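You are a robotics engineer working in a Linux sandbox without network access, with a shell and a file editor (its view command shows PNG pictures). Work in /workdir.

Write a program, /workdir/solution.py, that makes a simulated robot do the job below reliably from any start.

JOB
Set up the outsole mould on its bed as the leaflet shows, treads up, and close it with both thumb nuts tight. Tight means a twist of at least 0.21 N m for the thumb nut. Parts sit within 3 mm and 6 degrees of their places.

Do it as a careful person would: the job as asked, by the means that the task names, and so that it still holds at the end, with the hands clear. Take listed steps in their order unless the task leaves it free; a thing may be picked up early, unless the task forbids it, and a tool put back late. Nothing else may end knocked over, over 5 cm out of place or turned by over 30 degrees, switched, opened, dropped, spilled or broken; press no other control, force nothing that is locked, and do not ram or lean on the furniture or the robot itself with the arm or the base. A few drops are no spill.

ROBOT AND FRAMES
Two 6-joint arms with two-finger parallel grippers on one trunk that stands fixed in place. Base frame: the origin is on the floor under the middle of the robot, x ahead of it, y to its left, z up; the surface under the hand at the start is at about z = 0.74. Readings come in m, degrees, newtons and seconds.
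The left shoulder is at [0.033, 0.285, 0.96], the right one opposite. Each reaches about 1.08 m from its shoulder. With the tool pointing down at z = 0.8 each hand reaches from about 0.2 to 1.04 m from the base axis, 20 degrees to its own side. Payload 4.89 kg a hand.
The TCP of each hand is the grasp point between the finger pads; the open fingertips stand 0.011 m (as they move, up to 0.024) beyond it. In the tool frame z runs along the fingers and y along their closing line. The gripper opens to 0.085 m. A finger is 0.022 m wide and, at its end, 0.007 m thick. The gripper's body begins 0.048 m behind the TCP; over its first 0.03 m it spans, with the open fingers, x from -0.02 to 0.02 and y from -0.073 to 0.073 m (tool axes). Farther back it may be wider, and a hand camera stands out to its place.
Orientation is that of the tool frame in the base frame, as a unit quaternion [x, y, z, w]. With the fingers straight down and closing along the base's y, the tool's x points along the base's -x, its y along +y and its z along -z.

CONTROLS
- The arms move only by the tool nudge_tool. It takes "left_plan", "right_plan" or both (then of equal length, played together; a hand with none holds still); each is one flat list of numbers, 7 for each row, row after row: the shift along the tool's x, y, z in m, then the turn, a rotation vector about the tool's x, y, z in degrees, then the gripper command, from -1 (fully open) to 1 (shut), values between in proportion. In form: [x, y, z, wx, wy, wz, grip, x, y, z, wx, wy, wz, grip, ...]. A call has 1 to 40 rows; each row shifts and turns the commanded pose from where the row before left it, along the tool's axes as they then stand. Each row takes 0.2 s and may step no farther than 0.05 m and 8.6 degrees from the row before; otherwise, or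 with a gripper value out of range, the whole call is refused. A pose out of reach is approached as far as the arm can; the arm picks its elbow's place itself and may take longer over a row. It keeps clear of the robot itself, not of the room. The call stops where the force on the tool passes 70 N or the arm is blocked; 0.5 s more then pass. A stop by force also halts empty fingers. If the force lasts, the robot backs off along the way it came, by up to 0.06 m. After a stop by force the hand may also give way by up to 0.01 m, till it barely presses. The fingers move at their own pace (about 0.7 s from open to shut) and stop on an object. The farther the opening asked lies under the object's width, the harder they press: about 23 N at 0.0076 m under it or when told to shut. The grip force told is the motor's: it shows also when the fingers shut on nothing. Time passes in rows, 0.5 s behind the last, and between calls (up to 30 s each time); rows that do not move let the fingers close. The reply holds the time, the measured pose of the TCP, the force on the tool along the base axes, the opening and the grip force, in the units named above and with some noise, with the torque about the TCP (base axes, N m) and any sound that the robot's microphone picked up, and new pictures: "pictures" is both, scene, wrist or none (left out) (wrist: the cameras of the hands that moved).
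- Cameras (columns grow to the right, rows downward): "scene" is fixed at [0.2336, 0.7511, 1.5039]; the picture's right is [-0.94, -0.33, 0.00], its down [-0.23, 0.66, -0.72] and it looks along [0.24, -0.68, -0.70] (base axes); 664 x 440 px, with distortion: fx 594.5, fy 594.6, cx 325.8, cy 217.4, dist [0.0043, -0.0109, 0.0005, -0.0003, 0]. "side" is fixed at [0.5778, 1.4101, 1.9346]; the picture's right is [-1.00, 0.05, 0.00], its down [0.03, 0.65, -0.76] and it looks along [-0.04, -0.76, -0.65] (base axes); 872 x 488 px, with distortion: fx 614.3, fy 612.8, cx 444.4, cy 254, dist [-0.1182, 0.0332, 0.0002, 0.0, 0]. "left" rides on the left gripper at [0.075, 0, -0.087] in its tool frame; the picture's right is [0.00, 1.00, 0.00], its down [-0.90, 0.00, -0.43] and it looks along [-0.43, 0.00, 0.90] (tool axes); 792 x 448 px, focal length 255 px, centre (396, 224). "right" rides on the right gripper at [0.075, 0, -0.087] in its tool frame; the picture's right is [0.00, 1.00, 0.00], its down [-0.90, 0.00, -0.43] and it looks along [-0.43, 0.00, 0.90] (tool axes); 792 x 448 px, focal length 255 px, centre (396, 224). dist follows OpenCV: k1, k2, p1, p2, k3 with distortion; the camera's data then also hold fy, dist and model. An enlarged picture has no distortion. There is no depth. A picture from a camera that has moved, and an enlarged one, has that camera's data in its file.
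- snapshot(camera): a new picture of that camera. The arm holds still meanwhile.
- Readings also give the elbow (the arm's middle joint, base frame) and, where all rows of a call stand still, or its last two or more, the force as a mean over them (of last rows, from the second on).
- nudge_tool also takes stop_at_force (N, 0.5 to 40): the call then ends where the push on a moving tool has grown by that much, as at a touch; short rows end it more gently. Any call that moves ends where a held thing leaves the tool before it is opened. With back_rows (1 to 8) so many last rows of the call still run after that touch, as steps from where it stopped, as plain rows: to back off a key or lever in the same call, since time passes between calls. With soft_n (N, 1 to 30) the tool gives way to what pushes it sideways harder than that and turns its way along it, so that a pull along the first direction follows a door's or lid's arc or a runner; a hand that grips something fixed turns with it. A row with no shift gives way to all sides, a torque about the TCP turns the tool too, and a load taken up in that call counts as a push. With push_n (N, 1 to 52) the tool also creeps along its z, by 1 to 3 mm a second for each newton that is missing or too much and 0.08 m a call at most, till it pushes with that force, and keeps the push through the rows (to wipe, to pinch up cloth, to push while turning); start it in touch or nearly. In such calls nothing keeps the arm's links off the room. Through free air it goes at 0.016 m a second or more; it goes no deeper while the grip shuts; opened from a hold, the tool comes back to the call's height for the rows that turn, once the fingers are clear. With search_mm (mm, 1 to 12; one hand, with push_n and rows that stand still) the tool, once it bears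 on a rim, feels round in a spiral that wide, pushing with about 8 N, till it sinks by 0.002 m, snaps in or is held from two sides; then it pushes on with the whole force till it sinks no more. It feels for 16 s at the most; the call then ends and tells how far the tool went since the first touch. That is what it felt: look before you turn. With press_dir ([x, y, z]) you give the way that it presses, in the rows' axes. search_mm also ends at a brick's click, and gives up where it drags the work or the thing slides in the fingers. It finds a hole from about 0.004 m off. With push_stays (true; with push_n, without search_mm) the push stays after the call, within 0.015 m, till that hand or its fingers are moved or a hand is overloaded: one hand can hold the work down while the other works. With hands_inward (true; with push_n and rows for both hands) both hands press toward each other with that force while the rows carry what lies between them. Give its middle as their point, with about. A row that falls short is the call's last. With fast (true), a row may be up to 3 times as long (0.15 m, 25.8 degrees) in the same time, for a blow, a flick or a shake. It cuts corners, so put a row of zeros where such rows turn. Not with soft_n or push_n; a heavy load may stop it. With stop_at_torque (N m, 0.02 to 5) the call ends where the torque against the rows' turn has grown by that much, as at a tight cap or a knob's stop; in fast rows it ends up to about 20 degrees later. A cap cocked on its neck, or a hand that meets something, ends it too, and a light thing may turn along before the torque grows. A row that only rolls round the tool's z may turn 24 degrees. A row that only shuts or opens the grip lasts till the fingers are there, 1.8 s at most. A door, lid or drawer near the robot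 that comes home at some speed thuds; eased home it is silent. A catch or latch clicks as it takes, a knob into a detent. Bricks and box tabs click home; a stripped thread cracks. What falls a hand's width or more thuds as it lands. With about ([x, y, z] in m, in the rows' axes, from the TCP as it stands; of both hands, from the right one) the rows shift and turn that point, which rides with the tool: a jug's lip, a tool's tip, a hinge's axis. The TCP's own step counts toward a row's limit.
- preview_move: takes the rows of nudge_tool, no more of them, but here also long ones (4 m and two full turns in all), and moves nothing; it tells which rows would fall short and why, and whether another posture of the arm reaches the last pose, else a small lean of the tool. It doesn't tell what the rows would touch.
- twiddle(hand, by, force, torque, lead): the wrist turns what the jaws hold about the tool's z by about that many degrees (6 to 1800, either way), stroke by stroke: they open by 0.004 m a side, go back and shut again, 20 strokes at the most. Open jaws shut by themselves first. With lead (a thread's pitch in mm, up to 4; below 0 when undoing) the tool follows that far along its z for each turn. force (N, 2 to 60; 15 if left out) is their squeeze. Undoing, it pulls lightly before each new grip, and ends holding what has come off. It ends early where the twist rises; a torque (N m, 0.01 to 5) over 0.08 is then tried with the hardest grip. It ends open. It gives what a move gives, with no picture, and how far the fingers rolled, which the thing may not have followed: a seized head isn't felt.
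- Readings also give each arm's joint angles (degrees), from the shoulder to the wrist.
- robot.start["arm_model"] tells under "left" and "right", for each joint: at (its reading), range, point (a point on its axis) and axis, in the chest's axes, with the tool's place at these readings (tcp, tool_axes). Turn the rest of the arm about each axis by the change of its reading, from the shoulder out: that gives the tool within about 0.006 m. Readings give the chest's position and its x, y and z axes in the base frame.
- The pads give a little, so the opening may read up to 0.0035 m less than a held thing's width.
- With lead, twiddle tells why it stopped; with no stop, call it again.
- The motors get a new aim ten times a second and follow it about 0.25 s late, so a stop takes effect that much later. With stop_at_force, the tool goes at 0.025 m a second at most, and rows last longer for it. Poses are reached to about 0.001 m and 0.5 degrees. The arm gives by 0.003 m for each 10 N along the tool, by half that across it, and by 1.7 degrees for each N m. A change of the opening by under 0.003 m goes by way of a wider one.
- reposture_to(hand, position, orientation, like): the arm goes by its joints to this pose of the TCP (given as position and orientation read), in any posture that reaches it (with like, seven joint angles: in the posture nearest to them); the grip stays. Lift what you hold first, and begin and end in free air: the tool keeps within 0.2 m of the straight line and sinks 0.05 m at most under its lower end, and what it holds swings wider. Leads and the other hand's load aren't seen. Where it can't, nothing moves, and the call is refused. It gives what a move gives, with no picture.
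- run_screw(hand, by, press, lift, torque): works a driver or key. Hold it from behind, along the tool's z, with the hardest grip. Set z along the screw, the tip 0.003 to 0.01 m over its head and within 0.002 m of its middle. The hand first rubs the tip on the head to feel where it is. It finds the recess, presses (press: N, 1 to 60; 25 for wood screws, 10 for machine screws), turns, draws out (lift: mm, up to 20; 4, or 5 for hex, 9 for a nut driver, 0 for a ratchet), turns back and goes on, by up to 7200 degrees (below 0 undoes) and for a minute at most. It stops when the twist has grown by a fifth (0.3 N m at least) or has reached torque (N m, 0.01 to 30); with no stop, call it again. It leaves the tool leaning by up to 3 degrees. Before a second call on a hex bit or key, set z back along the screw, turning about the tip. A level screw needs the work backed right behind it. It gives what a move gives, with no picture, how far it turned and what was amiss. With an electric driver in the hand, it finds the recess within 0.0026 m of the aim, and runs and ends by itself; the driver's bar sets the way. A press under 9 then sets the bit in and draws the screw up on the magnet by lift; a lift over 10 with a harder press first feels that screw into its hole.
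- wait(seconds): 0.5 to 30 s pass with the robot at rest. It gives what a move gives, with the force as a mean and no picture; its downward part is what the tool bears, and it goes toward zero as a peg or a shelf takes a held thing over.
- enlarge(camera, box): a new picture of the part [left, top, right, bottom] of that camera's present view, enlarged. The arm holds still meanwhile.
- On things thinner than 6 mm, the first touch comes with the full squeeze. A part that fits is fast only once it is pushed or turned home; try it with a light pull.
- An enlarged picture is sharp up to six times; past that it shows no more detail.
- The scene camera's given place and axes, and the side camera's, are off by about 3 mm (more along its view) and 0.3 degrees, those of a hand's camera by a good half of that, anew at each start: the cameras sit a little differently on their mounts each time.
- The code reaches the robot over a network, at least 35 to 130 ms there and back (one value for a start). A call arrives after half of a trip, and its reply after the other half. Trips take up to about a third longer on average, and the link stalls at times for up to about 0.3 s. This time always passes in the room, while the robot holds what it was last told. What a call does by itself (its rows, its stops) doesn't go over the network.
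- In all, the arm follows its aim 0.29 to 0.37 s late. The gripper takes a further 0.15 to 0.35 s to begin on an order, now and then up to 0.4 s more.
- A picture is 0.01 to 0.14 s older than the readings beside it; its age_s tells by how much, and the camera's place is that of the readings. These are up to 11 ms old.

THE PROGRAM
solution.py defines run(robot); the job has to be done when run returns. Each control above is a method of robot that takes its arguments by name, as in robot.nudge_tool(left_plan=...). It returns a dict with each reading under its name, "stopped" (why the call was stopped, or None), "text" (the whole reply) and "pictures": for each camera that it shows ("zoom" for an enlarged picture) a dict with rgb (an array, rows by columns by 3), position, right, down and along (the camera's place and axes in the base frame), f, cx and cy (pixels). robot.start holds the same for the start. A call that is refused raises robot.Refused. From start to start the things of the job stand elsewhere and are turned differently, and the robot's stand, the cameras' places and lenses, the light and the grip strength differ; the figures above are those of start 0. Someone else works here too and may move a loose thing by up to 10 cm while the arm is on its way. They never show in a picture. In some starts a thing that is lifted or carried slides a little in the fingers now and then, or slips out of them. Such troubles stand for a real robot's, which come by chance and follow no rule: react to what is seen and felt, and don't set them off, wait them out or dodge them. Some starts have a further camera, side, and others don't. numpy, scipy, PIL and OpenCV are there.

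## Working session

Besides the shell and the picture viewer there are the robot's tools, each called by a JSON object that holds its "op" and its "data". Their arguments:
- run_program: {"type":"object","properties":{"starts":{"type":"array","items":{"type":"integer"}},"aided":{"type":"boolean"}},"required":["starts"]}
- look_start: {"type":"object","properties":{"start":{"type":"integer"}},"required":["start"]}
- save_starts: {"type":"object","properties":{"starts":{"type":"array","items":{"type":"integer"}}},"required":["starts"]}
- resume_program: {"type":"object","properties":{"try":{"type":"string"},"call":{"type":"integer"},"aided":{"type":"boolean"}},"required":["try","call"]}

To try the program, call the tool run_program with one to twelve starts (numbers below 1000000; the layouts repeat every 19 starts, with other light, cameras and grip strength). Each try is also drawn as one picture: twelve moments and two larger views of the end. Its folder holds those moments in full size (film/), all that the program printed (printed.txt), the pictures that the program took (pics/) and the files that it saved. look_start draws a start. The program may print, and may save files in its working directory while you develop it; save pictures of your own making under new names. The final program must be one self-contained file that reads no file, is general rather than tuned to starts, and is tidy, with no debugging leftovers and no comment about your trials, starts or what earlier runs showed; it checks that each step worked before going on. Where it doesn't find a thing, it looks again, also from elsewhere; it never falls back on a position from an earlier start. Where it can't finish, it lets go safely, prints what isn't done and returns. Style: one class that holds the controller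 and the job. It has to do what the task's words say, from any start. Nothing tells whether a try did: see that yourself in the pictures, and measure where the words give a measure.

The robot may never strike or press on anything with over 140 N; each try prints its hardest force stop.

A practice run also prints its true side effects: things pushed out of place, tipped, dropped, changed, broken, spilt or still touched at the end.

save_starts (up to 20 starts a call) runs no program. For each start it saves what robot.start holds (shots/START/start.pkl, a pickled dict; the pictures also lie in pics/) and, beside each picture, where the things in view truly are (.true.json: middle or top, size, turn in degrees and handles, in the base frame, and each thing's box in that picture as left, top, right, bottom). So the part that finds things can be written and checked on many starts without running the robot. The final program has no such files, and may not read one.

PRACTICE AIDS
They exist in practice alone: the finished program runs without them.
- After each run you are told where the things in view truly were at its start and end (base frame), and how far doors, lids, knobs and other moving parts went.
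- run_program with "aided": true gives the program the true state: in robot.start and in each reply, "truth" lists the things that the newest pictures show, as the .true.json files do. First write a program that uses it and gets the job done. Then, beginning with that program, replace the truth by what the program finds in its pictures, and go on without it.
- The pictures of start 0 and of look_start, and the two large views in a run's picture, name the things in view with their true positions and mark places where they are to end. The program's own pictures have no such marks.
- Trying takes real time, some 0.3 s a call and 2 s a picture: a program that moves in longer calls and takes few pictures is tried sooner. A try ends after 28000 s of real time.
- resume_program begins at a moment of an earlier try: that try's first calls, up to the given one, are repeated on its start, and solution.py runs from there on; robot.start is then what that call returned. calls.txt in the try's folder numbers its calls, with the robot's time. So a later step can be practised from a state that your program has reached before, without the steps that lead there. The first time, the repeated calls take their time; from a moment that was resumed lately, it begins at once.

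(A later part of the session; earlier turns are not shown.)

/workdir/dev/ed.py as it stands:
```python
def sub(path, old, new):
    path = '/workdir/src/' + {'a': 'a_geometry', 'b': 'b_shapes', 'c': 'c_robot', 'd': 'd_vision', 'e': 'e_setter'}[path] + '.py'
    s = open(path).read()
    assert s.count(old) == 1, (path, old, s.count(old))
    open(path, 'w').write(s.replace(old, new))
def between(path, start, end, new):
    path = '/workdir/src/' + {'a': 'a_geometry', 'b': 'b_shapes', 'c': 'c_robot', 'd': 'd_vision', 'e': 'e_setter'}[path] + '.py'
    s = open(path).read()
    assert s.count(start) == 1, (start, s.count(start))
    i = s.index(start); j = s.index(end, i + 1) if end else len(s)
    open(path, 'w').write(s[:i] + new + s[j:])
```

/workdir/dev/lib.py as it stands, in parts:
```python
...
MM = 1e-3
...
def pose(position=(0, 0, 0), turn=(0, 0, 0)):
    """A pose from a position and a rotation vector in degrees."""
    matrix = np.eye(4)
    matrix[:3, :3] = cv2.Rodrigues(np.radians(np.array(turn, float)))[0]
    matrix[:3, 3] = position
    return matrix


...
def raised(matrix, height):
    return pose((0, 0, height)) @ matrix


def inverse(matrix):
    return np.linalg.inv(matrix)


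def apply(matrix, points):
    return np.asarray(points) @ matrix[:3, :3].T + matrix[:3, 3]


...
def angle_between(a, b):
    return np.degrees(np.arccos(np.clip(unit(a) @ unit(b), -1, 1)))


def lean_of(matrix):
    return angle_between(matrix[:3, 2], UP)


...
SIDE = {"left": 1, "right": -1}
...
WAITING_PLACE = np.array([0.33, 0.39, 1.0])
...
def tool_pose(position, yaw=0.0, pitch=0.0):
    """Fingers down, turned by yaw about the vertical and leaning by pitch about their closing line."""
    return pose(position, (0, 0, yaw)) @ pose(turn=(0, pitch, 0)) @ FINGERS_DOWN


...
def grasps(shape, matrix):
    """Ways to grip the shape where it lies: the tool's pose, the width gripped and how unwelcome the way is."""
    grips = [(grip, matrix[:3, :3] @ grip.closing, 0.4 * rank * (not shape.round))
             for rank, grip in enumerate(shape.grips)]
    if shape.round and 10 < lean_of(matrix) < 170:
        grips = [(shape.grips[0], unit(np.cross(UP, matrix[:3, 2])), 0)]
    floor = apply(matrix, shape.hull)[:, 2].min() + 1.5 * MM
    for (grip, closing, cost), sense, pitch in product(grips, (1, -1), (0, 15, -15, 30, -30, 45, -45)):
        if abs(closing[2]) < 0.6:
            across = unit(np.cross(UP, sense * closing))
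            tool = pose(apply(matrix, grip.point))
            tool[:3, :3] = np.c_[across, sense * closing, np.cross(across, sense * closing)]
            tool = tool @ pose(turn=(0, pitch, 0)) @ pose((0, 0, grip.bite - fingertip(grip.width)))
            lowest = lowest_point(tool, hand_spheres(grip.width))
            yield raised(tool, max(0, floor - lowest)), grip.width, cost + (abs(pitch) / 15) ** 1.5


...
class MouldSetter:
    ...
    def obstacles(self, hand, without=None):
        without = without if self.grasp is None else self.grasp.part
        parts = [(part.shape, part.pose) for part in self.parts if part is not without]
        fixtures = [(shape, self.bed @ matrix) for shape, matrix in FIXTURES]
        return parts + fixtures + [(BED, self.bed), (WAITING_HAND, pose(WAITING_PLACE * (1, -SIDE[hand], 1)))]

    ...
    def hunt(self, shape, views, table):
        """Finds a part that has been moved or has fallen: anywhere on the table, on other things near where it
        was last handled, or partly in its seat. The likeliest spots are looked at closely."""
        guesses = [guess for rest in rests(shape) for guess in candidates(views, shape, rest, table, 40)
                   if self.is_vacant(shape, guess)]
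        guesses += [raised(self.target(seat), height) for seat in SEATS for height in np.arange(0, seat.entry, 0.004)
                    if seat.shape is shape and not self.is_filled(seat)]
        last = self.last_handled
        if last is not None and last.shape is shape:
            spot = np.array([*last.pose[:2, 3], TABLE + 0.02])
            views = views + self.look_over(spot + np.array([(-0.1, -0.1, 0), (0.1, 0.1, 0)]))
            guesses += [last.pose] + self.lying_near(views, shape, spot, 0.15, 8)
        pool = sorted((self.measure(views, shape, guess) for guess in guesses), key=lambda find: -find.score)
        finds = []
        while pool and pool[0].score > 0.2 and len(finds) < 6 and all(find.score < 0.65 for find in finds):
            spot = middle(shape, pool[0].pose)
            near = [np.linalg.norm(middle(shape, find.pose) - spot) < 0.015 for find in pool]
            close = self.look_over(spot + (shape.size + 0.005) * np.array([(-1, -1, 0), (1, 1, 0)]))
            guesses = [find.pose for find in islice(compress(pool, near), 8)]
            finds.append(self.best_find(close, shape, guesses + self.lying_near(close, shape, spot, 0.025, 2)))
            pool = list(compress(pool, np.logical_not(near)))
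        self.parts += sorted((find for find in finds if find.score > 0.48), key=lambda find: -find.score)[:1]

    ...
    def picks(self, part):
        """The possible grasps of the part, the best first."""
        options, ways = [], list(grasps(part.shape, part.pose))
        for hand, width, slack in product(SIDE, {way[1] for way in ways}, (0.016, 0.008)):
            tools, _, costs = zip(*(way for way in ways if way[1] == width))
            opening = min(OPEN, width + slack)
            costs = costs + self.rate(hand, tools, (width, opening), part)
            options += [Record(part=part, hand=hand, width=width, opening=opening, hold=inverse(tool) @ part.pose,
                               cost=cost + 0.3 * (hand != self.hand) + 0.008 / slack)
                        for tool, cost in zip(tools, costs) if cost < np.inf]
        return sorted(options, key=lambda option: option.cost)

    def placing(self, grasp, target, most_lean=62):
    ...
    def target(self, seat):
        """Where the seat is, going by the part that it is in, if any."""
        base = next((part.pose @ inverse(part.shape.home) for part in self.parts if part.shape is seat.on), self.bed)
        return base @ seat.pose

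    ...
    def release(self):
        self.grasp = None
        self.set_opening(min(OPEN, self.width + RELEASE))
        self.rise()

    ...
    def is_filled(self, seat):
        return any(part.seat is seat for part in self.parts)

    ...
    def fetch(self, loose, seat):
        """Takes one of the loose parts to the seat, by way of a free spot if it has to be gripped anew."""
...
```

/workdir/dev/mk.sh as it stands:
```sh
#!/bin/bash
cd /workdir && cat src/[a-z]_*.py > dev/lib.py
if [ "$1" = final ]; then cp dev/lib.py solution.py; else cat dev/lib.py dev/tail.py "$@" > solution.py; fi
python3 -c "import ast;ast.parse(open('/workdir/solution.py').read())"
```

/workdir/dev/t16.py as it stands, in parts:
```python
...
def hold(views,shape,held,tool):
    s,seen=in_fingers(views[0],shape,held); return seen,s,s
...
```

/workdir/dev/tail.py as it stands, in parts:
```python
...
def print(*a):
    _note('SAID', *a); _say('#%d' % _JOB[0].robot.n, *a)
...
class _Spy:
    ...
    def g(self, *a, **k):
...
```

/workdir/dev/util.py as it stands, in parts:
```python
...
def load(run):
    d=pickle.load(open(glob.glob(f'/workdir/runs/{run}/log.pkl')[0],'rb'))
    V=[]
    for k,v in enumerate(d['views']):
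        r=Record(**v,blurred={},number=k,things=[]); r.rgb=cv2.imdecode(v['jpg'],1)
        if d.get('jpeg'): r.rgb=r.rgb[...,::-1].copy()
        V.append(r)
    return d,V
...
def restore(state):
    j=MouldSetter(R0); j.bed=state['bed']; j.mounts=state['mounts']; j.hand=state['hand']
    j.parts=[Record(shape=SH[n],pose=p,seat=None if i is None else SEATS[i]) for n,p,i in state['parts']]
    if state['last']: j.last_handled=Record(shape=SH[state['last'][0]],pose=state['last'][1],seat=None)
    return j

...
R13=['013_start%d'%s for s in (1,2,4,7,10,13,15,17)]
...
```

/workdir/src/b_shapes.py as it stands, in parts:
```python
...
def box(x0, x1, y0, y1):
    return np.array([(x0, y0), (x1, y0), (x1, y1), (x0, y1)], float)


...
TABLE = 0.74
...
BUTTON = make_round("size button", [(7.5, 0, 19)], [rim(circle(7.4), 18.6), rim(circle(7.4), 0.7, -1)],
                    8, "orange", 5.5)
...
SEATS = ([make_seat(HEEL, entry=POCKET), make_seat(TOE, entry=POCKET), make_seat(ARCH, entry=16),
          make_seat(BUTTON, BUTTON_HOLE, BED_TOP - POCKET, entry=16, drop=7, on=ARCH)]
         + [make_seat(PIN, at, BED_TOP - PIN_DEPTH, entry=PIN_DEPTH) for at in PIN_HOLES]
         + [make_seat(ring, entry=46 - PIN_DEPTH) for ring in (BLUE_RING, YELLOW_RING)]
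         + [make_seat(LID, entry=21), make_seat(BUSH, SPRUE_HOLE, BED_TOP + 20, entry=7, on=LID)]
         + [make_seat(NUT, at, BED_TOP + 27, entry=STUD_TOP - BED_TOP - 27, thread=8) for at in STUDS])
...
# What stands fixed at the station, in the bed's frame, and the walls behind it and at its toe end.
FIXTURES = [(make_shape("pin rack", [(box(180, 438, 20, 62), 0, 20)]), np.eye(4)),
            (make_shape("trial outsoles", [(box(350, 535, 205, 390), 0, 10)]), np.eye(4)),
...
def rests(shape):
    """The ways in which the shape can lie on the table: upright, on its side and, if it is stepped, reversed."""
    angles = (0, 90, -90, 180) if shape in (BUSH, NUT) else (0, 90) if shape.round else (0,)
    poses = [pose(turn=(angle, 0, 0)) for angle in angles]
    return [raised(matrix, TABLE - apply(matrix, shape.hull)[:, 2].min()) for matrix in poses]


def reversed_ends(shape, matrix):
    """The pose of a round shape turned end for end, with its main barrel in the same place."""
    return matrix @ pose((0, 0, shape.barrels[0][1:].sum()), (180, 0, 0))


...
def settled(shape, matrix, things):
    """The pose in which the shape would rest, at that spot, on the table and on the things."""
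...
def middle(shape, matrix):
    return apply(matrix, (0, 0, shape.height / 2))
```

```bash
cd /workdir/dev; cat > e9.py <<'EOF'
from ed import *
sub('e','find.score > 0.48','find.score > 0.55')
sub('b','box(180, 438, 20, 62), 0, 20)','box(180, 438, 20, 62), 0, 16)')
sub('c','''    floor = apply(matrix, shape.hull)[:, 2].min() + 1.5 * MM
''','''    floor = max(TABLE, apply(matrix, shape.hull)[:, 2].min())
''')
sub('c','''            yield raised(tool, max(0, floor - lowest)), grip.width, cost + (abs(pitch) / 15) ** 1.5
''','''            for lift in {max(0, floor + clearance - lowest) for clearance in (0.0015, 0.003)}:
                yield raised(tool, lift), grip.width, cost + (abs(pitch) / 15) ** 1.5 + 0.5 * lift / MM
''')
sub('e','''        return sorted(options, key=lambda option: option.cost)
''','''        distinct = {}
        for option in sorted(options, key=lambda option: option.cost):
            distinct.setdefault((option.hand, *option.hold[:3, 2].round(1), *option.hold[:3, 3].round(3)), option)
        return list(distinct.values())
''')
sub('e','"""The possible grasps of the part, the best first."""','"""The different possible grasps of the part, the best first."""')
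EOF
python3 e9.py; ./mk.sh; cat > t23.py <<'EOF'
"""dry run of fetch for fallen parts with a perfect robot"""
from util import *
import sys,os
rng=np.random.default_rng(int(sys.argv[1]))
if not os.path.exists('/tmp/states.pkl'):
    S=[]
    for run in R13:
        d=pickle.load(open(f'/workdir/runs/{run}/log.pkl','rb')); S+=[(run,s) for s in d['states'] if s['step']=='fill' and len(s['parts'])==14]
    pickle.dump(S,open('/tmp/states.pkl','wb'))
S=pickle.load(open('/tmp/states.pkl','rb'))
class Dry(MouldSetter):
    @property
    def tool(s): return getattr(s,'_t',{}).get(s.hand,tool_pose(WAITING_PLACE*(1,SIDE[s.hand],1)))
    @property
    def width(s): return s.grasp.width if s.grasp else s._w if s.opening==0 else s.opening
    def play(s,path,**o):
        s._t[s.hand]=s.aim=path[-1]
        if s.grasp: s.grasp.part.pose=s.aim@s.grasp.hold
        return True
    def feel(s,goal,force,step=0.005): return s.play([raised(goal,0.006) if step<0.003 and force!=4 else goal])
    def look_at(s,p): return None
    def is_still_there(s,p,v): return True
    def check_hold(s): return 0
    def pick(s,g): s._w=g.width-0.001; s.n+=1; s.leans.append(round(180-lean_of(g.part.pose@inverse(g.hold)))); super().pick(g)
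    def twist(s,*a,**k): s.release()
res=Counter(); t00=time.time()
while time.time()-t00<float(sys.argv[2]):
    run,s=S[rng.integers(len(S))]
    j=restore(s); j.__class__=Dry; j._t={}; j.aim=j.tool; j.n=0; j.leans=[]
    seat=next(x for x in SEATS if not j.is_filled(x)); sh=seat.shape
    if not sh.round and rng.random()<0.7: continue
    part=next(p for p in j.parts if p.shape is sh and p.seat is None)
    if lean_of(part.pose)>2: continue
    t=rng.random()*1.1; spot=part.pose[:3,3]*(1-t)+j.target(seat)[:3,3]*t+rng.normal(0,0.03,3); spot[2]=0
    R=rests(sh); k=rng.integers(len(R))
    m=pose(spot,(0,0,rng.uniform(0,360)))@R[k]
    if sh is BUTTON and rng.random()<0.4: m=reversed_ends(sh,m)
    if np.abs(apply(inverse(j.bed),spot)[0])>0.53: continue
    th=j.obstacles('left',part); m2=settled(sh,m,th)
    if angle_between(m2[:3,2],m[:3,2])>(1 if sh.round else 20): continue
    part.pose=m2; m0=m2; kind='%s %d %s'%(sh.name,round(lean_of(m)),'table' if apply(m2,sh.hull)[:,2].min()<0.743 else 'on')
    t0=time.time()
    try: j.fetch([part],seat); out='ok'
    except RuntimeError as e: out=str(e)
    res[kind,out=='ok']+=1
    if out!='ok' or time.time()-t0>15: print(kind,run[4:],s['call'],np.round(apply(inverse(j.bed),middle(sh,m0))*1e3),(inverse(j.bed)@m0)[:2,2],out,j.leans,'%.0fs'%(time.time()-t0),flush=True)
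for k in sorted({k for k,_ in res}): print('SUM',k,res[k,True],res[k,False])
EOF
python3 t23.py 0 1 >/dev/null; (python3 t23.py 0 200 > /tmp/o0 & python3 t23.py 1 200 > /tmp/o1; wait); cat /tmp/o0 /tmp/o1 | grep -v SUM | sort | cut -c1-170; cat /tmp/o0 /tmp/o1 | grep SUM | awk '{k=$2" "$3" "$(NF-3)" "$(NF-2); a[k]+=$(NF-1); b[k]+=$NF} END{for(k in a) print k,a[k],b[k]}' | sort
```

```text
guide pin 0 on start10 289 [-112.   36.   48.] [ 0. -0.] there is no way to grip the guide pin [] 30s
guide pin 0 on start10 289 [-119.  -60.   48.] [ 0. -0.] there is no way to grip the guide pin [] 27s
guide pin 90 on start10 293 [-119.   24.   30.] [-0.69 -0.72] there is no way to grip the guide pin [] 0s
guide pin 90 on start15 593 [-96.  39.  30.] [0.15 0.99] there is no way to grip the guide pin [] 0s
guide pin 90 on start7 181 [ 73. -38.  29.] [0.46 0.89] there is no way to grip the guide pin [] 0s
guide pin 90 table start15 410 [405. 150.   6.] [ 0.9  -0.44] there is no way to grip the guide pin [] 3s
guide pin 90 table start4 145 [105. 103.   6.] [0.7  0.72] there is no way to grip the guide pin [] 10s
size button 180 on start4 111 [ 2. 57. 34.] [-0.  0.] there is no way to grip the size button [] 16s
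size button 180 table start10 134 [210. -22.  10.] [-0.  0.] there is no way to grip the size button [] 33s
size button 90 on start17 136 [136. -12.  32.] [-0.91 -0.4 ] there is no way to grip the size button [] 0s
size button 90 table start1 195 [336.  99.   7.] [ 0.88 -0.48] there is no way to grip the size button [] 1s
size button 90 table start1 195 [451.  71.   7.] [-0.42  0.91] there is no way to grip the size button [] 0s
size button 90 table start10 174 [ 176. -100.    7.] [-0.45 -0.89] there is no way to grip the size button [] 2s
size button 90 table start10 174 [289. -34.   7.] [-0.97 -0.24] there is no free way for the hand [30] 1s
sprue bush 180 on start17 467 [-19.  21.  61.] [0. 0.] there is no way to grip the sprue bush [] 30s
sprue bush 180 on start17 467 [-32.  17.  61.] [0. 0.] there is no way to grip the sprue bush [] 40s
sprue bush 180 table start1 553 [283.   3.  10.] [-0.  0.] there is no way to grip the sprue bush [] 30s
sprue bush 180 table start1 553 [293.  -6.  10.] [-0.  0.] there is no way to grip the sprue bush [] 27s
sprue bush 180 table start13 378 [210. -60.   9.] [0. 0.] there is no way to grip the sprue bush [] 28s
sprue bush 180 table start2 305 [158. 128.  10.] [-0.  0.] there is no way to grip the sprue bush [] 30s
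sprue bush 90 on start1 553 [86.  1. 62.] [-0.04 -1.  ] there is no free way for the hand [30] 1s
sprue bush 90 on start13 378 [134.   3.  61.] [-0.14  0.99] there is no way to grip the sprue bush [] 0s
sprue bush 90 table start2 305 [155. 114.  11.] [-0.67 -0.74] there is no way to grip the sprue bush [] 3s
sprue bush 90 table start2 305 [190. 157.  11.] [0.51 0.86] there is no way to grip the sprue bush [] 2s
thumb nut 180 on start10 662 [ 92. -23.  60.] [-0.  0.] there is no free way for the hand [30] 3s
thumb nut 180 on start4 292 [225.  38.  23.] [-0.  0.] there is no way to grip the thumb nut [45] 5s
thumb nut 180 on start7 360 [235.  45.  23.] [-0.  0.] there is no way to grip the thumb nut [45] 4s
thumb nut 180 table start1 613 [-36. 121.   8.] [-0.  0.] there is no way to grip the thumb nut [45] 5s
thumb nut 180 table start1 634 [207.   5.   8.] [-0.  0.] there is no free way for the hand [30] 1s
thumb nut 180 table start4 292 [169. -45.   8.] [-0.  0.] there is no way to grip the thumb nut [45] 3s
thumb nut 90 on start1 613 [ 4. 47. 66.] [-0.62  0.79] there is no way to grip the thumb nut [] 3s
thumb nut 90 on start10 384 [-57.  25.  66.] [-1.   0.1] there is no way to grip the thumb nut [] 0s
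thumb nut 90 on start10 612 [141.  52.  39.] [-0.93 -0.38] there is no way to grip the thumb nut [] 4s
thumb nut 90 on start4 271 [139. -39.  39.] [-0.9  -0.43] there is no way to grip the thumb nut [] 0s
thumb nut 90 table start1 634 [ 409. -117.   14.] [ 0.56 -0.83] there is no way to grip the thumb nut [] 1s
thumb nut 90 table start1 634 [233.  -0.  15.] [-1.   -0.04] there is no way to grip the thumb nut [] 0s
thumb nut 90 table start13 416 [494. 108.  14.] [ 0.38 -0.92] there is no way to grip the thumb nut [] 0s
thumb nut 90 table start17 729 [ 122. -105.   15.] [-0.99  0.14] there is no way to grip the thumb nut [] 0s
thumb nut 90 table start17 729 [156. -62.  15.] [-0.99 -0.15] there is no way to grip the thumb nut [] 0s
thumb nut 90 table start2 343 [186.   5.  15.] [0.14 0.99] there is no way to grip the thumb nut [] 4s
thumb nut 90 table start2 343 [199. -15.  15.] [-0.48  0.88] there is no way to grip the thumb nut [] 3s
thumb nut 90 table start4 271 [ 495. -102.   14.] [0.31 0.95] there is no way to grip the thumb nut [] 0s
thumb nut 90 table start4 271 [-161.  -14.   14.] [-0.66  0.75] there is no way to grip the thumb nut [] 0s
thumb nut 90 table start4 292 [301. -13.  14.] [0.95 0.31] there is no way to grip the thumb nut [] 2s
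thumb nut 90 table start7 340 [  57. -122.   15.] [-0.95  0.3 ] there is no way to grip the thumb nut [] 3s
thumb nut 90 table start7 360 [179.  -0.  15.] [ 0.87 -0.49] there is no way to grip the thumb nut [] 0s
arch insert 0 on 4 0
arch insert 0 table 1 0
blue side 0 on 3 0
blue side 0 table 3 0
guide pin 0 on 19 2
guide pin 0 table 19 0
guide pin 90 on 3 3
guide pin 90 table 7 2
heel insert 0 on 5 0
heel insert 0 table 2 0
lid 0 0 on 7 0
lid 0 0 table 1 0
size button 0 on 5 0
size button 0 table 7 0
size button 180 on 0 1
size button 180 table 0 1
size button 90 on 6 1
size button 90 table 5 4
sprue bush 0 on 2 0
sprue bush 0 table 2 0
sprue bush 180 on 0 2
sprue bush 180 table 0 4
sprue bush 90 on 2 2
sprue bush 90 table 3 2
thumb nut 0 on 4 0
thumb nut 0 table 5 0
thumb nut 180 on 2 3
thumb nut 180 table 2 3
thumb nut 90 on 5 4
thumb nut 90 table 7 12
toe insert 0 on 1 0
toe insert 0 table 3 0
yellow side 0 on 2 0
yellow side 0 table 5 0
```

```bash
cd /workdir; ls; ls dev src; wc -l src/*.py; cat src/a_geometry.py src/b_shapes.py
```

```text
dev
pics
runs
shots
solution.py
src
src_v1
src_v2
start0
dev:
base.py
cal0.pkl
e1.py
e2.py
e3.py
e4.py
e5.py
e6.py
e7.py
e8.py
e9.py
ed.py
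lay_007_start1.pkl
lay_007_start10.pkl
lay_007_start17.pkl
lay_007_start5.pkl
lay_008_start0.pkl
lay_008_start11.pkl
lay_008_start12.pkl
lay_008_start13.pkl
lay_008_start14.pkl
lay_008_start2.pkl
lay_008_start3.pkl
lay_008_start4.pkl
lay_008_start6.pkl
lay_008_start7.pkl
lay_008_start8.pkl
lay_008_start9.pkl
lib.py
m1.py
m2.py
m2b.py
m3.py
m4.py
m5.py
m6.py
m7.py
m8.py
mk.sh
mkcases.py
pocket.npy
rim.npy
t1.py
t10.py
t11.py
t12.py
t13.py
t14.py
t15.py
t16.py
t17.py
t18.py
t19.py
t2.py
t20.py
t21.py
t22.py
t23.py
t3.py
t4.py
t5.py
t6.py
t7.py
t8.py
t9.py
tail.py
treads.npy
util.py
vis0.py
x0.npy
x_arm.py
x_nut1.py
x_nut2.py
xa.npy
xb.npy
xc.npy

src:
a_geometry.py
b_shapes.py
c_robot.py
d_vision.py
e_setter.py
   76 src/a_geometry.py
  251 src/b_shapes.py
  113 src/c_robot.py
  284 src/d_vision.py
  625 src/e_setter.py
 1349 total
"""Sets up the outsole mould as its leaflet shows and closes it with both thumb nuts.

The hand cameras are calibrated on the bed. Parts are found, and measured on the table, in the
fingers and in their places, by fitting their edges to pictures. Poses are 4 x 4 matrices in the
base frame, in metres; the drawings of the parts are in millimetres.
"""
import re
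from collections import Counter
from contextlib import suppress
from functools import lru_cache
from itertools import compress, islice, product
from types import SimpleNamespace as Record

import cv2
import numpy as np
from scipy.fft import fft2, ifft2
from scipy.interpolate import splev, splprep
from scipy.optimize import linprog
from scipy.spatial.transform import Rotation

MM = 1e-3
UP = np.array([0.0, 0.0, 1.0])
FLAT = 1e3


# ---------------------------------------------------------------- poses

def pose(position=(0, 0, 0), turn=(0, 0, 0)):
    """A pose from a position and a rotation vector in degrees."""
    matrix = np.eye(4)
    matrix[:3, :3] = cv2.Rodrigues(np.radians(np.array(turn, float)))[0]
    matrix[:3, 3] = position
    return matrix


def spin(degrees):
    return pose(turn=(0, 0, degrees))


def raised(matrix, height):
    return pose((0, 0, height)) @ matrix


def inverse(matrix):
    return np.linalg.inv(matrix)


def apply(matrix, points):
    return np.asarray(points) @ matrix[:3, :3].T + matrix[:3, 3]


def unit(vectors):
    return vectors / (np.linalg.norm(vectors, axis=-1, keepdims=True) + 1e-12)


def turn_of(matrix):
    return Rotation.from_matrix(matrix[:3, :3]).as_rotvec(degrees=True)


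def angle_between(a, b):
    return np.degrees(np.arccos(np.clip(unit(a) @ unit(b), -1, 1)))


def lean_of(matrix):
    return angle_between(matrix[:3, 2], UP)


def apart(a, b):
    return np.linalg.norm(a[:3, 3] - b[:3, 3])


def screw(step):
    """The pose for a small step: three shifts in metres, three turns in radians."""
    return pose(step[:3], np.degrees(step[3:]))


# ---------------------------------------------------------------- drawings of the parts

def circle(radius, x=0.0, y=0.0):
    angle = np.linspace(0, 2 * np.pi, 48, endpoint=False)
    return np.c_[x + radius * np.cos(angle), y + radius * np.sin(angle)]


def box(x0, x1, y0, y1):
    return np.array([(x0, y0), (x1, y0), (x1, y1), (x0, y1)], float)


def along(outline, spacing):
    """Evenly spaced points of a counter-clockwise outline, and its outward normals there."""
    loop = np.vstack([outline, outline[:1]])
    run = np.r_[0, np.cumsum(np.linalg.norm(np.diff(loop, axis=0), axis=1))]
    count = max(16, int(run[-1] / spacing))
    at = (np.arange(count) + 0.5) * run[-1] / count
    before, points, after = (np.c_[np.interp(at + d, run, loop[:, 0]), np.interp(at + d, run, loop[:, 1])]
                             for d in (-0.3, 0, 0.3))
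    return points, unit(after - before)[:, ::-1] * (1, -1)


def sole(inset):
    """The outline of the bed's pocket (heel at -x), shrunk by inset."""
    knots = [(83.9, 3.8), (82, 15), (74, 26.1), (58, 33.6), (38, 36), (18, 33.9), (-6, 29.6), (-18, 28.7),
             (-42, 29.9), (-62, 26.2), (-76, 17.5), (-83.1, 0), (-76, -17.5), (-62, -26.1), (-42, -29.7),
             (-18, -28.6), (-6, -29.5), (18, -33.6), (28, -34.4), (48, -31.7), (67, -23.8), (80, -12.3),
             (83.9, 3.8)]
    curve = splprep(np.array(knots).T, s=0, per=True)[0]
    points, normals = along(np.array(splev(np.linspace(0, 1, 400, endpoint=False), curve)).T, 0.5)
    return points - inset * normals


def edge_rows(points, normals, z, face, flare, shade, soft=False):
    """Edge samples: point, normal within the face, the face's side (+-z), how much the wall behind the edge
    flares out, +1 or -1 if the edge is known to get lighter or darker along the normal, and whether it is soft."""
    return np.c_[points, np.full(len(points), z), normals, np.tile((face, flare, shade, soft), (len(points), 1))]


def rim(outline, z, face=1, shade=0, spacing=2.0, flare=0.0):
    return edge_rows(*along(outline, spacing), z, face, flare, shade)


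def shoulder(outline, z, face, flare):
    """The soft edge between a wall and its chamfer, which shows only in outline."""
    return edge_rows(*along(outline, 1.2), z, face, flare, 0, soft=True)


def mark(outline, z, face=1, shade=0, spacing=2.0):
    """An edge within a face, which shows only from that side."""
    return rim(outline, z, face, shade, spacing, FLAT)


def tread(outline):
    """Both edges of the dark wavy ribs within the outline of an insert."""
    y = np.arange(-36, 36, 2.0)
    phase = 2 * np.pi * (y + 0.15) / 23.3
    normals = unit(np.c_[np.ones_like(y), -2.1 * 2 * np.pi / 23.3 * np.cos(phase)])
    rows = np.vstack([edge_rows(np.c_[x + 2.1 * np.sin(phase) + 1.39 * side, y], side * normals, 15.5, 1, FLAT, 1)
                      for x in np.delete(-79.85 + 7.2 * np.arange(23), (7, 15)) for side in (-1, 1)])
    depth = np.array([cv2.pointPolygonTest(outline.astype(np.float32), tuple(row[:2]), True) for row in rows])
    return rows[(depth > 3) & (np.hypot(*(rows[:, :2] - BUTTON_HOLE).T) > 12.5)]


def make_shape(name, prisms, edges=(), barrels=(), grips=(), colour=None, patches=(), origin=(0, 0), seat=0.0):
    """A shape about its own origin, which lies at origin and height seat in the bed's frame.

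    prisms: (outline, foot, top) that make up its body; barrels: (radius, foot, top) of a round part;
    grips: (x, y, direction of closing, width, depth below the top); patches: spots that show its colour.
    """
    shift = np.array([*origin, 0.0])
    solids, hull = [], []
    for outline, foot, top in prisms:
        outline = outline - shift[:2]
        corner = outline.min(0) - 40
        inside = np.ones(np.ceil((outline.max(0) + 40 - corner) * 2).astype(int)[::-1], np.uint8)
        cv2.fillPoly(inside, [np.round((outline - corner) * 2).astype(np.int32)], 0)
        solids.append(Record(corner=corner * MM, foot=foot * MM, top=top * MM,
                             distance=cv2.distanceTransform(inside, cv2.DIST_L2, 5) * 0.5 * MM))
        points = along(outline, 8)[0]
        hull += [np.c_[points, np.full(len(points), z)] * MM for z in (foot, top)]
    rows, top = np.vstack(edges) if edges else np.zeros((0, 9)), max(prism[2] for prism in prisms)
    return Record(name=name, solids=solids, hull=np.vstack(hull), colour=colour,
                  size=np.linalg.norm(np.vstack(hull), axis=1).max(), height=top * MM,
                  points=(rows[:, :3] - shift) * MM, normals=np.c_[rows[:, 3:5], np.zeros(len(rows))],
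                  face=rows[:, 5], flare=rows[:, 6], shade=rows[:, 7], soft=rows[:, 8] > 0,
                  barrels=np.array(barrels) * MM, round=len(barrels) > 0, home=pose(np.array([*origin, seat]) * MM),
                  patches=(np.reshape(patches, (-1, 3)) - shift) * MM,
                  grips=[Record(point=(np.array([x, y, top - depth / 2]) - shift) * MM, bite=depth / 2 * MM,
                                closing=spin(direction)[:3, 0], width=width * MM)
                         for x, y, direction, width, depth in grips])


def make_insert(name, x0, x1, grips, holes=()):
    outline = sole(1.6)
    outline = outline[(outline[:, 0] >= x0) & (outline[:, 0] <= x1)]
    edges = [tread(outline), rim(outline, 14.6), rim(outline, 0.4, -1, spacing=4)]
    edges += [mark(hole, z, face) for hole in holes for z, face in ((15, 1), (0, -1))]
    return make_shape(name, [(outline, 0, 16)], edges, grips=grips, colour="steel", origin=((x0 + x1) / 2, 0),
                      patches=[(x, y, 15) for x, y in circle(15, (x0 + x1) / 2)[::3]], seat=BED_TOP - POCKET)


def make_ring(name, side, colour):
    inner = sole(0)
    inner = inner[inner[:, 1] * side > 0.5]
    inner = inner[np.argsort(-np.arctan2(inner[:, 1] * side, inner[:, 0]))]
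    outer = np.array([(99.6, 0.4), (99.6, 57), (95, 61.6), (-95, 61.6), (-99.6, 57), (-99.6, 0.4)]) * (1, side)
    outline = np.vstack([inner, outer])[::side]
    edges = [rim(outline, 19.8, spacing=3), rim(outline, 0.3, -1, spacing=8)]
    edges += [mark(circle(7, x, 47 * side), 20) for x in (-78, 78)]
    grips = [(-11, 45.3 * side, 90, 33.4, 7.5), (36, 48.3 * side, 90, 27.5, 7.5), (-44, 45.5 * side, 90, 33, 7.5)]
    return make_shape(name, [(outline, 0, 20)], edges, grips=grips, colour=colour, origin=(0, 31 * side),
                      patches=[(x, 50 * side, 20) for x in range(-60, 61, 20)], seat=BED_TOP)


def make_lid():
    quarter = np.array([(135.6, 6), (132.5, 14.5), (124, 17.6), (99.6, 17.6), (99.6, 57), (95, 61.6)])
    half = np.vstack([quarter, quarter[::-1] * (-1, 1)])
    outline, handle = np.vstack([half, -half]), box(-22, 34, -10, 10)
    holes = [circle(7.15, *at) for at in PIN_HOLES] + [circle(5.8, *at) for at in STUDS]
    edges = [rim(outline, 6.8, spacing=5), rim(handle, 32.3), mark(circle(6.8, *SPRUE_HOLE), 7, spacing=0.7)]
    edges += [mark(hole, 7) for hole in holes]
    return make_shape("lid", [(outline, 0, 7), (handle, 7, 33)], edges, seat=BED_TOP + 20, colour="black",
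                      grips=[(2, 0, 90, 20, 20), (6, 0, 0, 56, 20)], patches=[(x, 0, 33) for x in (-14, 6, 26)])


def make_round(name, barrels, edges, depth, colour, patch_radius):
    radius, bottom, top = barrels[0]
    return make_shape(name, [(circle(r), foot, top) for r, foot, top in barrels], edges, barrels,
                      [(0, 0, direction, 2 * radius, depth) for direction in range(0, 180, 15)], colour,
                      [(x, y, z) for x, y in circle(patch_radius)[::8] for z in np.linspace(bottom + 2, top - 2, 3)])


def make_bed():
    plate, chamfer = box(-145, 145, -75, 75), 0.8
    edges = [rim(plate, BED_TOP - chamfer, shade=1, spacing=6), mark(sole(0.3), BED_TOP - chamfer, shade=1, spacing=4)]
    edges += [mark(circle(6.8, *at), BED_TOP - chamfer, shade=1) for at in PIN_HOLES]
    edges += [mark(circle(3, *at), STUD_TOP, shade=-1) for at in STUDS]
    bolts = [(circle(5, x, y), 0, BED_TOP + 3) for x in (-135, 135) for y in (-63, 63)]
    studs = [(circle(4, *at), 0, STUD_TOP) for at in STUDS]
    return make_shape("bed", [(plate, 0, BED_TOP)] + studs + bolts, edges)


TABLE = 0.74
BED_TOP, STUD_TOP, POCKET, PIN_DEPTH = 25, 64.8, 6, 12
PIN_HOLES = [(-78, 47), (78, 47), (-78, -47), (78, -47)]
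STUDS = [(-118, 0), (118, 0)]
BUTTON_HOLE, SPRUE_HOLE = (-0.9, 0), (-60, 0)

BED = make_bed()
HEEL = make_insert("heel insert", -81.6, -29.2, [(-55.3, 0, 0, 52, 8), (-41, 0, 90, 56.6, 8)])
ARCH = make_insert("arch insert", -28.3, 26.8, [(-16, 0, 90, 56.5, 8), (-0.7, 0, 0, 55, 8)],
                   [circle(8.6, *BUTTON_HOLE)])
TOE = make_insert("toe insert", 27.5, 82.4, [(55, 3, 0, 54.7, 8), (38, 0.8, 84, 67.5, 8)])
BLUE_RING = make_ring("blue side ring", 1, "blue")
YELLOW_RING = make_ring("yellow side ring", -1, "yellow")
LID = make_lid()
BUTTON = make_round("size button", [(7.5, 0, 19)], [rim(circle(7.4), 18.6), rim(circle(7.4), 0.7, -1)],
                    8, "orange", 5.5)
PIN = make_round("guide pin", [(5.95, 3.6, 42.4), (4.2, 0, 46)],
                 [rim(circle(4.2), 45.6, flare=0.6), shoulder(circle(5.9), 42.4, 1, 0.6),
                  rim(circle(4.2), 0.4, -1, flare=0.6), shoulder(circle(5.9), 3.6, -1, 0.6)], 22, "steel", 2)
BUSH = make_round("sprue bush", [(11, 7, 19), (6, 0, 7)],
                  [rim(circle(10.8), 18.8), mark(circle(5), 19), rim(circle(10.9), 7.2, -1), mark(circle(5.5), 0, -1)],
                  9.5, "yellow", 8)
NUT = make_round("thumb nut", [(14.7, 5, 16), (9, 0, 5)],
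                 [rim(circle(14.6), 15.7), mark(circle(4.4), 16), rim(circle(14.6), 5.3, -1),
                  mark(circle(9), 0, -1), mark(circle(4.4), 0, -1)], 10, "black", 10)

# Bounds on a colour's tint: its lightness, red against green and red against blue.
COLOURS = {"steel": ((-1.3, -0.25, -0.6), (9, 0.2, 0.35)), "black": ((-9, -0.3, -0.6), (-0.55, 0.25, 0.3)),
           "blue": ((-9, -9, -9), (9, 0, -0.25)), "yellow": ((-9, -0.2, 0.15), (9, 0.37, 9)),
           "orange": ((-9, 0.3, 0.3), (9, 9, 9))}


def make_seat(shape, at=(0, 0), height=0, entry=0, drop=0, thread=0, on=None):
    """A part's place, on the bed or on another part. Entry is how far above it the part first engages. The last
    of the way may be a drop, where the fingers cannot follow, or a thread."""
    return Record(shape=shape, pose=pose(np.array([*at, height]) * MM) @ shape.home, entry=entry * MM,
                  drop=drop * MM, thread=thread * MM, on=on)


# The steps of the leaflet, in its order.
SEATS = ([make_seat(HEEL, entry=POCKET), make_seat(TOE, entry=POCKET), make_seat(ARCH, entry=16),
          make_seat(BUTTON, BUTTON_HOLE, BED_TOP - POCKET, entry=16, drop=7, on=ARCH)]
         + [make_seat(PIN, at, BED_TOP - PIN_DEPTH, entry=PIN_DEPTH) for at in PIN_HOLES]
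         + [make_seat(ring, entry=46 - PIN_DEPTH) for ring in (BLUE_RING, YELLOW_RING)]
         + [make_seat(LID, entry=21), make_seat(BUSH, SPRUE_HOLE, BED_TOP + 20, entry=7, on=LID)]
         + [make_seat(NUT, at, BED_TOP + 27, entry=STUD_TOP - BED_TOP - 27, thread=8) for at in STUDS])
THREAD_PITCH, TIGHT, TWIST = 1.25, 0.21, 0.35

# What stands fixed at the station, in the bed's frame, and the walls behind it and at its toe end.
FIXTURES = [(make_shape("pin rack", [(box(180, 438, 20, 62), 0, 16)]), np.eye(4)),
            (make_shape("trial outsoles", [(box(350, 535, 205, 390), 0, 10)]), np.eye(4)),
            (make_shape("leaflet", [(np.array([(190, 0), (410, 0), (410, 275), (360, 275), (190, 35)], float), -165, 345)]),
             pose(turn=np.full(3, 120 / np.sqrt(3))))]
SIDE_WALL, BACK_WALL, TABLE_FRONT = 0.6, 0.42, -0.385


def distance_to(shape, matrix, points):
    """How far each point is from the body of the shape at that pose; 0 inside."""
    local = apply(inverse(matrix), points)
    nearest = np.full(local.shape[:-1], np.inf)
    for solid in shape.solids:
        cell = (local[..., :2] - solid.corner) / (0.5 * MM)
        index = np.clip(cell.round(), 0, np.array(solid.distance.shape[::-1]) - 1).astype(int)
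        beyond = np.maximum(np.linalg.norm(cell - index, axis=-1) - 1, 0) * 0.5 * MM
        over = np.maximum(0, np.maximum(local[..., 2] - solid.top, solid.foot - local[..., 2]))
        nearest = np.minimum(nearest, np.hypot(solid.distance[index[..., 1], index[..., 0]] + beyond, over))
    return nearest


def rests(shape):
    """The ways in which the shape can lie on the table: upright, on its side and, if it is stepped, reversed."""
    angles = (0, 90, -90, 180) if shape in (BUSH, NUT) else (0, 90) if shape.round else (0,)
    poses = [pose(turn=(angle, 0, 0)) for angle in angles]
    return [raised(matrix, TABLE - apply(matrix, shape.hull)[:, 2].min()) for matrix in poses]


def reversed_ends(shape, matrix):
    """The pose of a round shape turned end for end, with its main barrel in the same place."""
    return matrix @ pose((0, 0, shape.barrels[0][1:].sum()), (180, 0, 0))


def attitudes(shape, matrix):
    """Poses about the same middle: slightly turned and, for a round shape, pointing in all directions."""
    centre, turns = middle(shape, matrix), np.vstack([np.zeros(3), np.eye(3), -np.eye(3)])
    poses = [pose(centre, turn * (20 if shape.round else 8)) @ pose(-centre) @ matrix for turn in turns]
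    if shape.round:
        ways = [(0, 0), (0, 180)] + [(yaw, 90) for yaw in range(0, 360, 30)]
        poses += [pose(centre, (0, 0, yaw)) @ pose(turn=(tilt, 0, 0)) @ pose((0, 0, -shape.height / 2))
                  for yaw, tilt in ways] + [reversed_ends(shape, matrix)]
    return poses


def settled(shape, matrix, things):
    """The pose in which the shape would rest, at that spot, on the table and on the things."""
    hull, centre = apply(matrix, np.vstack([shape.hull, shape.hull * (0.6, 0.6, 1)])), middle(shape, matrix)
    heights = TABLE + np.arange(0.5, 80, 1.5) * MM
    columns = hull[:, None] * (1, 1, 0) + heights[:, None] * UP
    ground = np.max([(distance_to(other, at, columns) == 0) * heights for other, at in things], axis=(0, 2))
    arms = hull - centre
    lift, *tilt = linprog((1, 0, 0), -np.c_[np.ones(len(arms)), arms[:, 1], -arms[:, 0]],
                          hull[:, 2] - np.maximum(ground, TABLE), bounds=[(-1, 1), (-0.5, 0.5), (-0.5, 0.5)]).x
    return pose(centre + lift * UP, (*np.degrees(np.arctan(tilt)), 0)) @ pose(-centre) @ matrix


def middle(shape, matrix):
    return apply(matrix, (0, 0, shape.height / 2))
```

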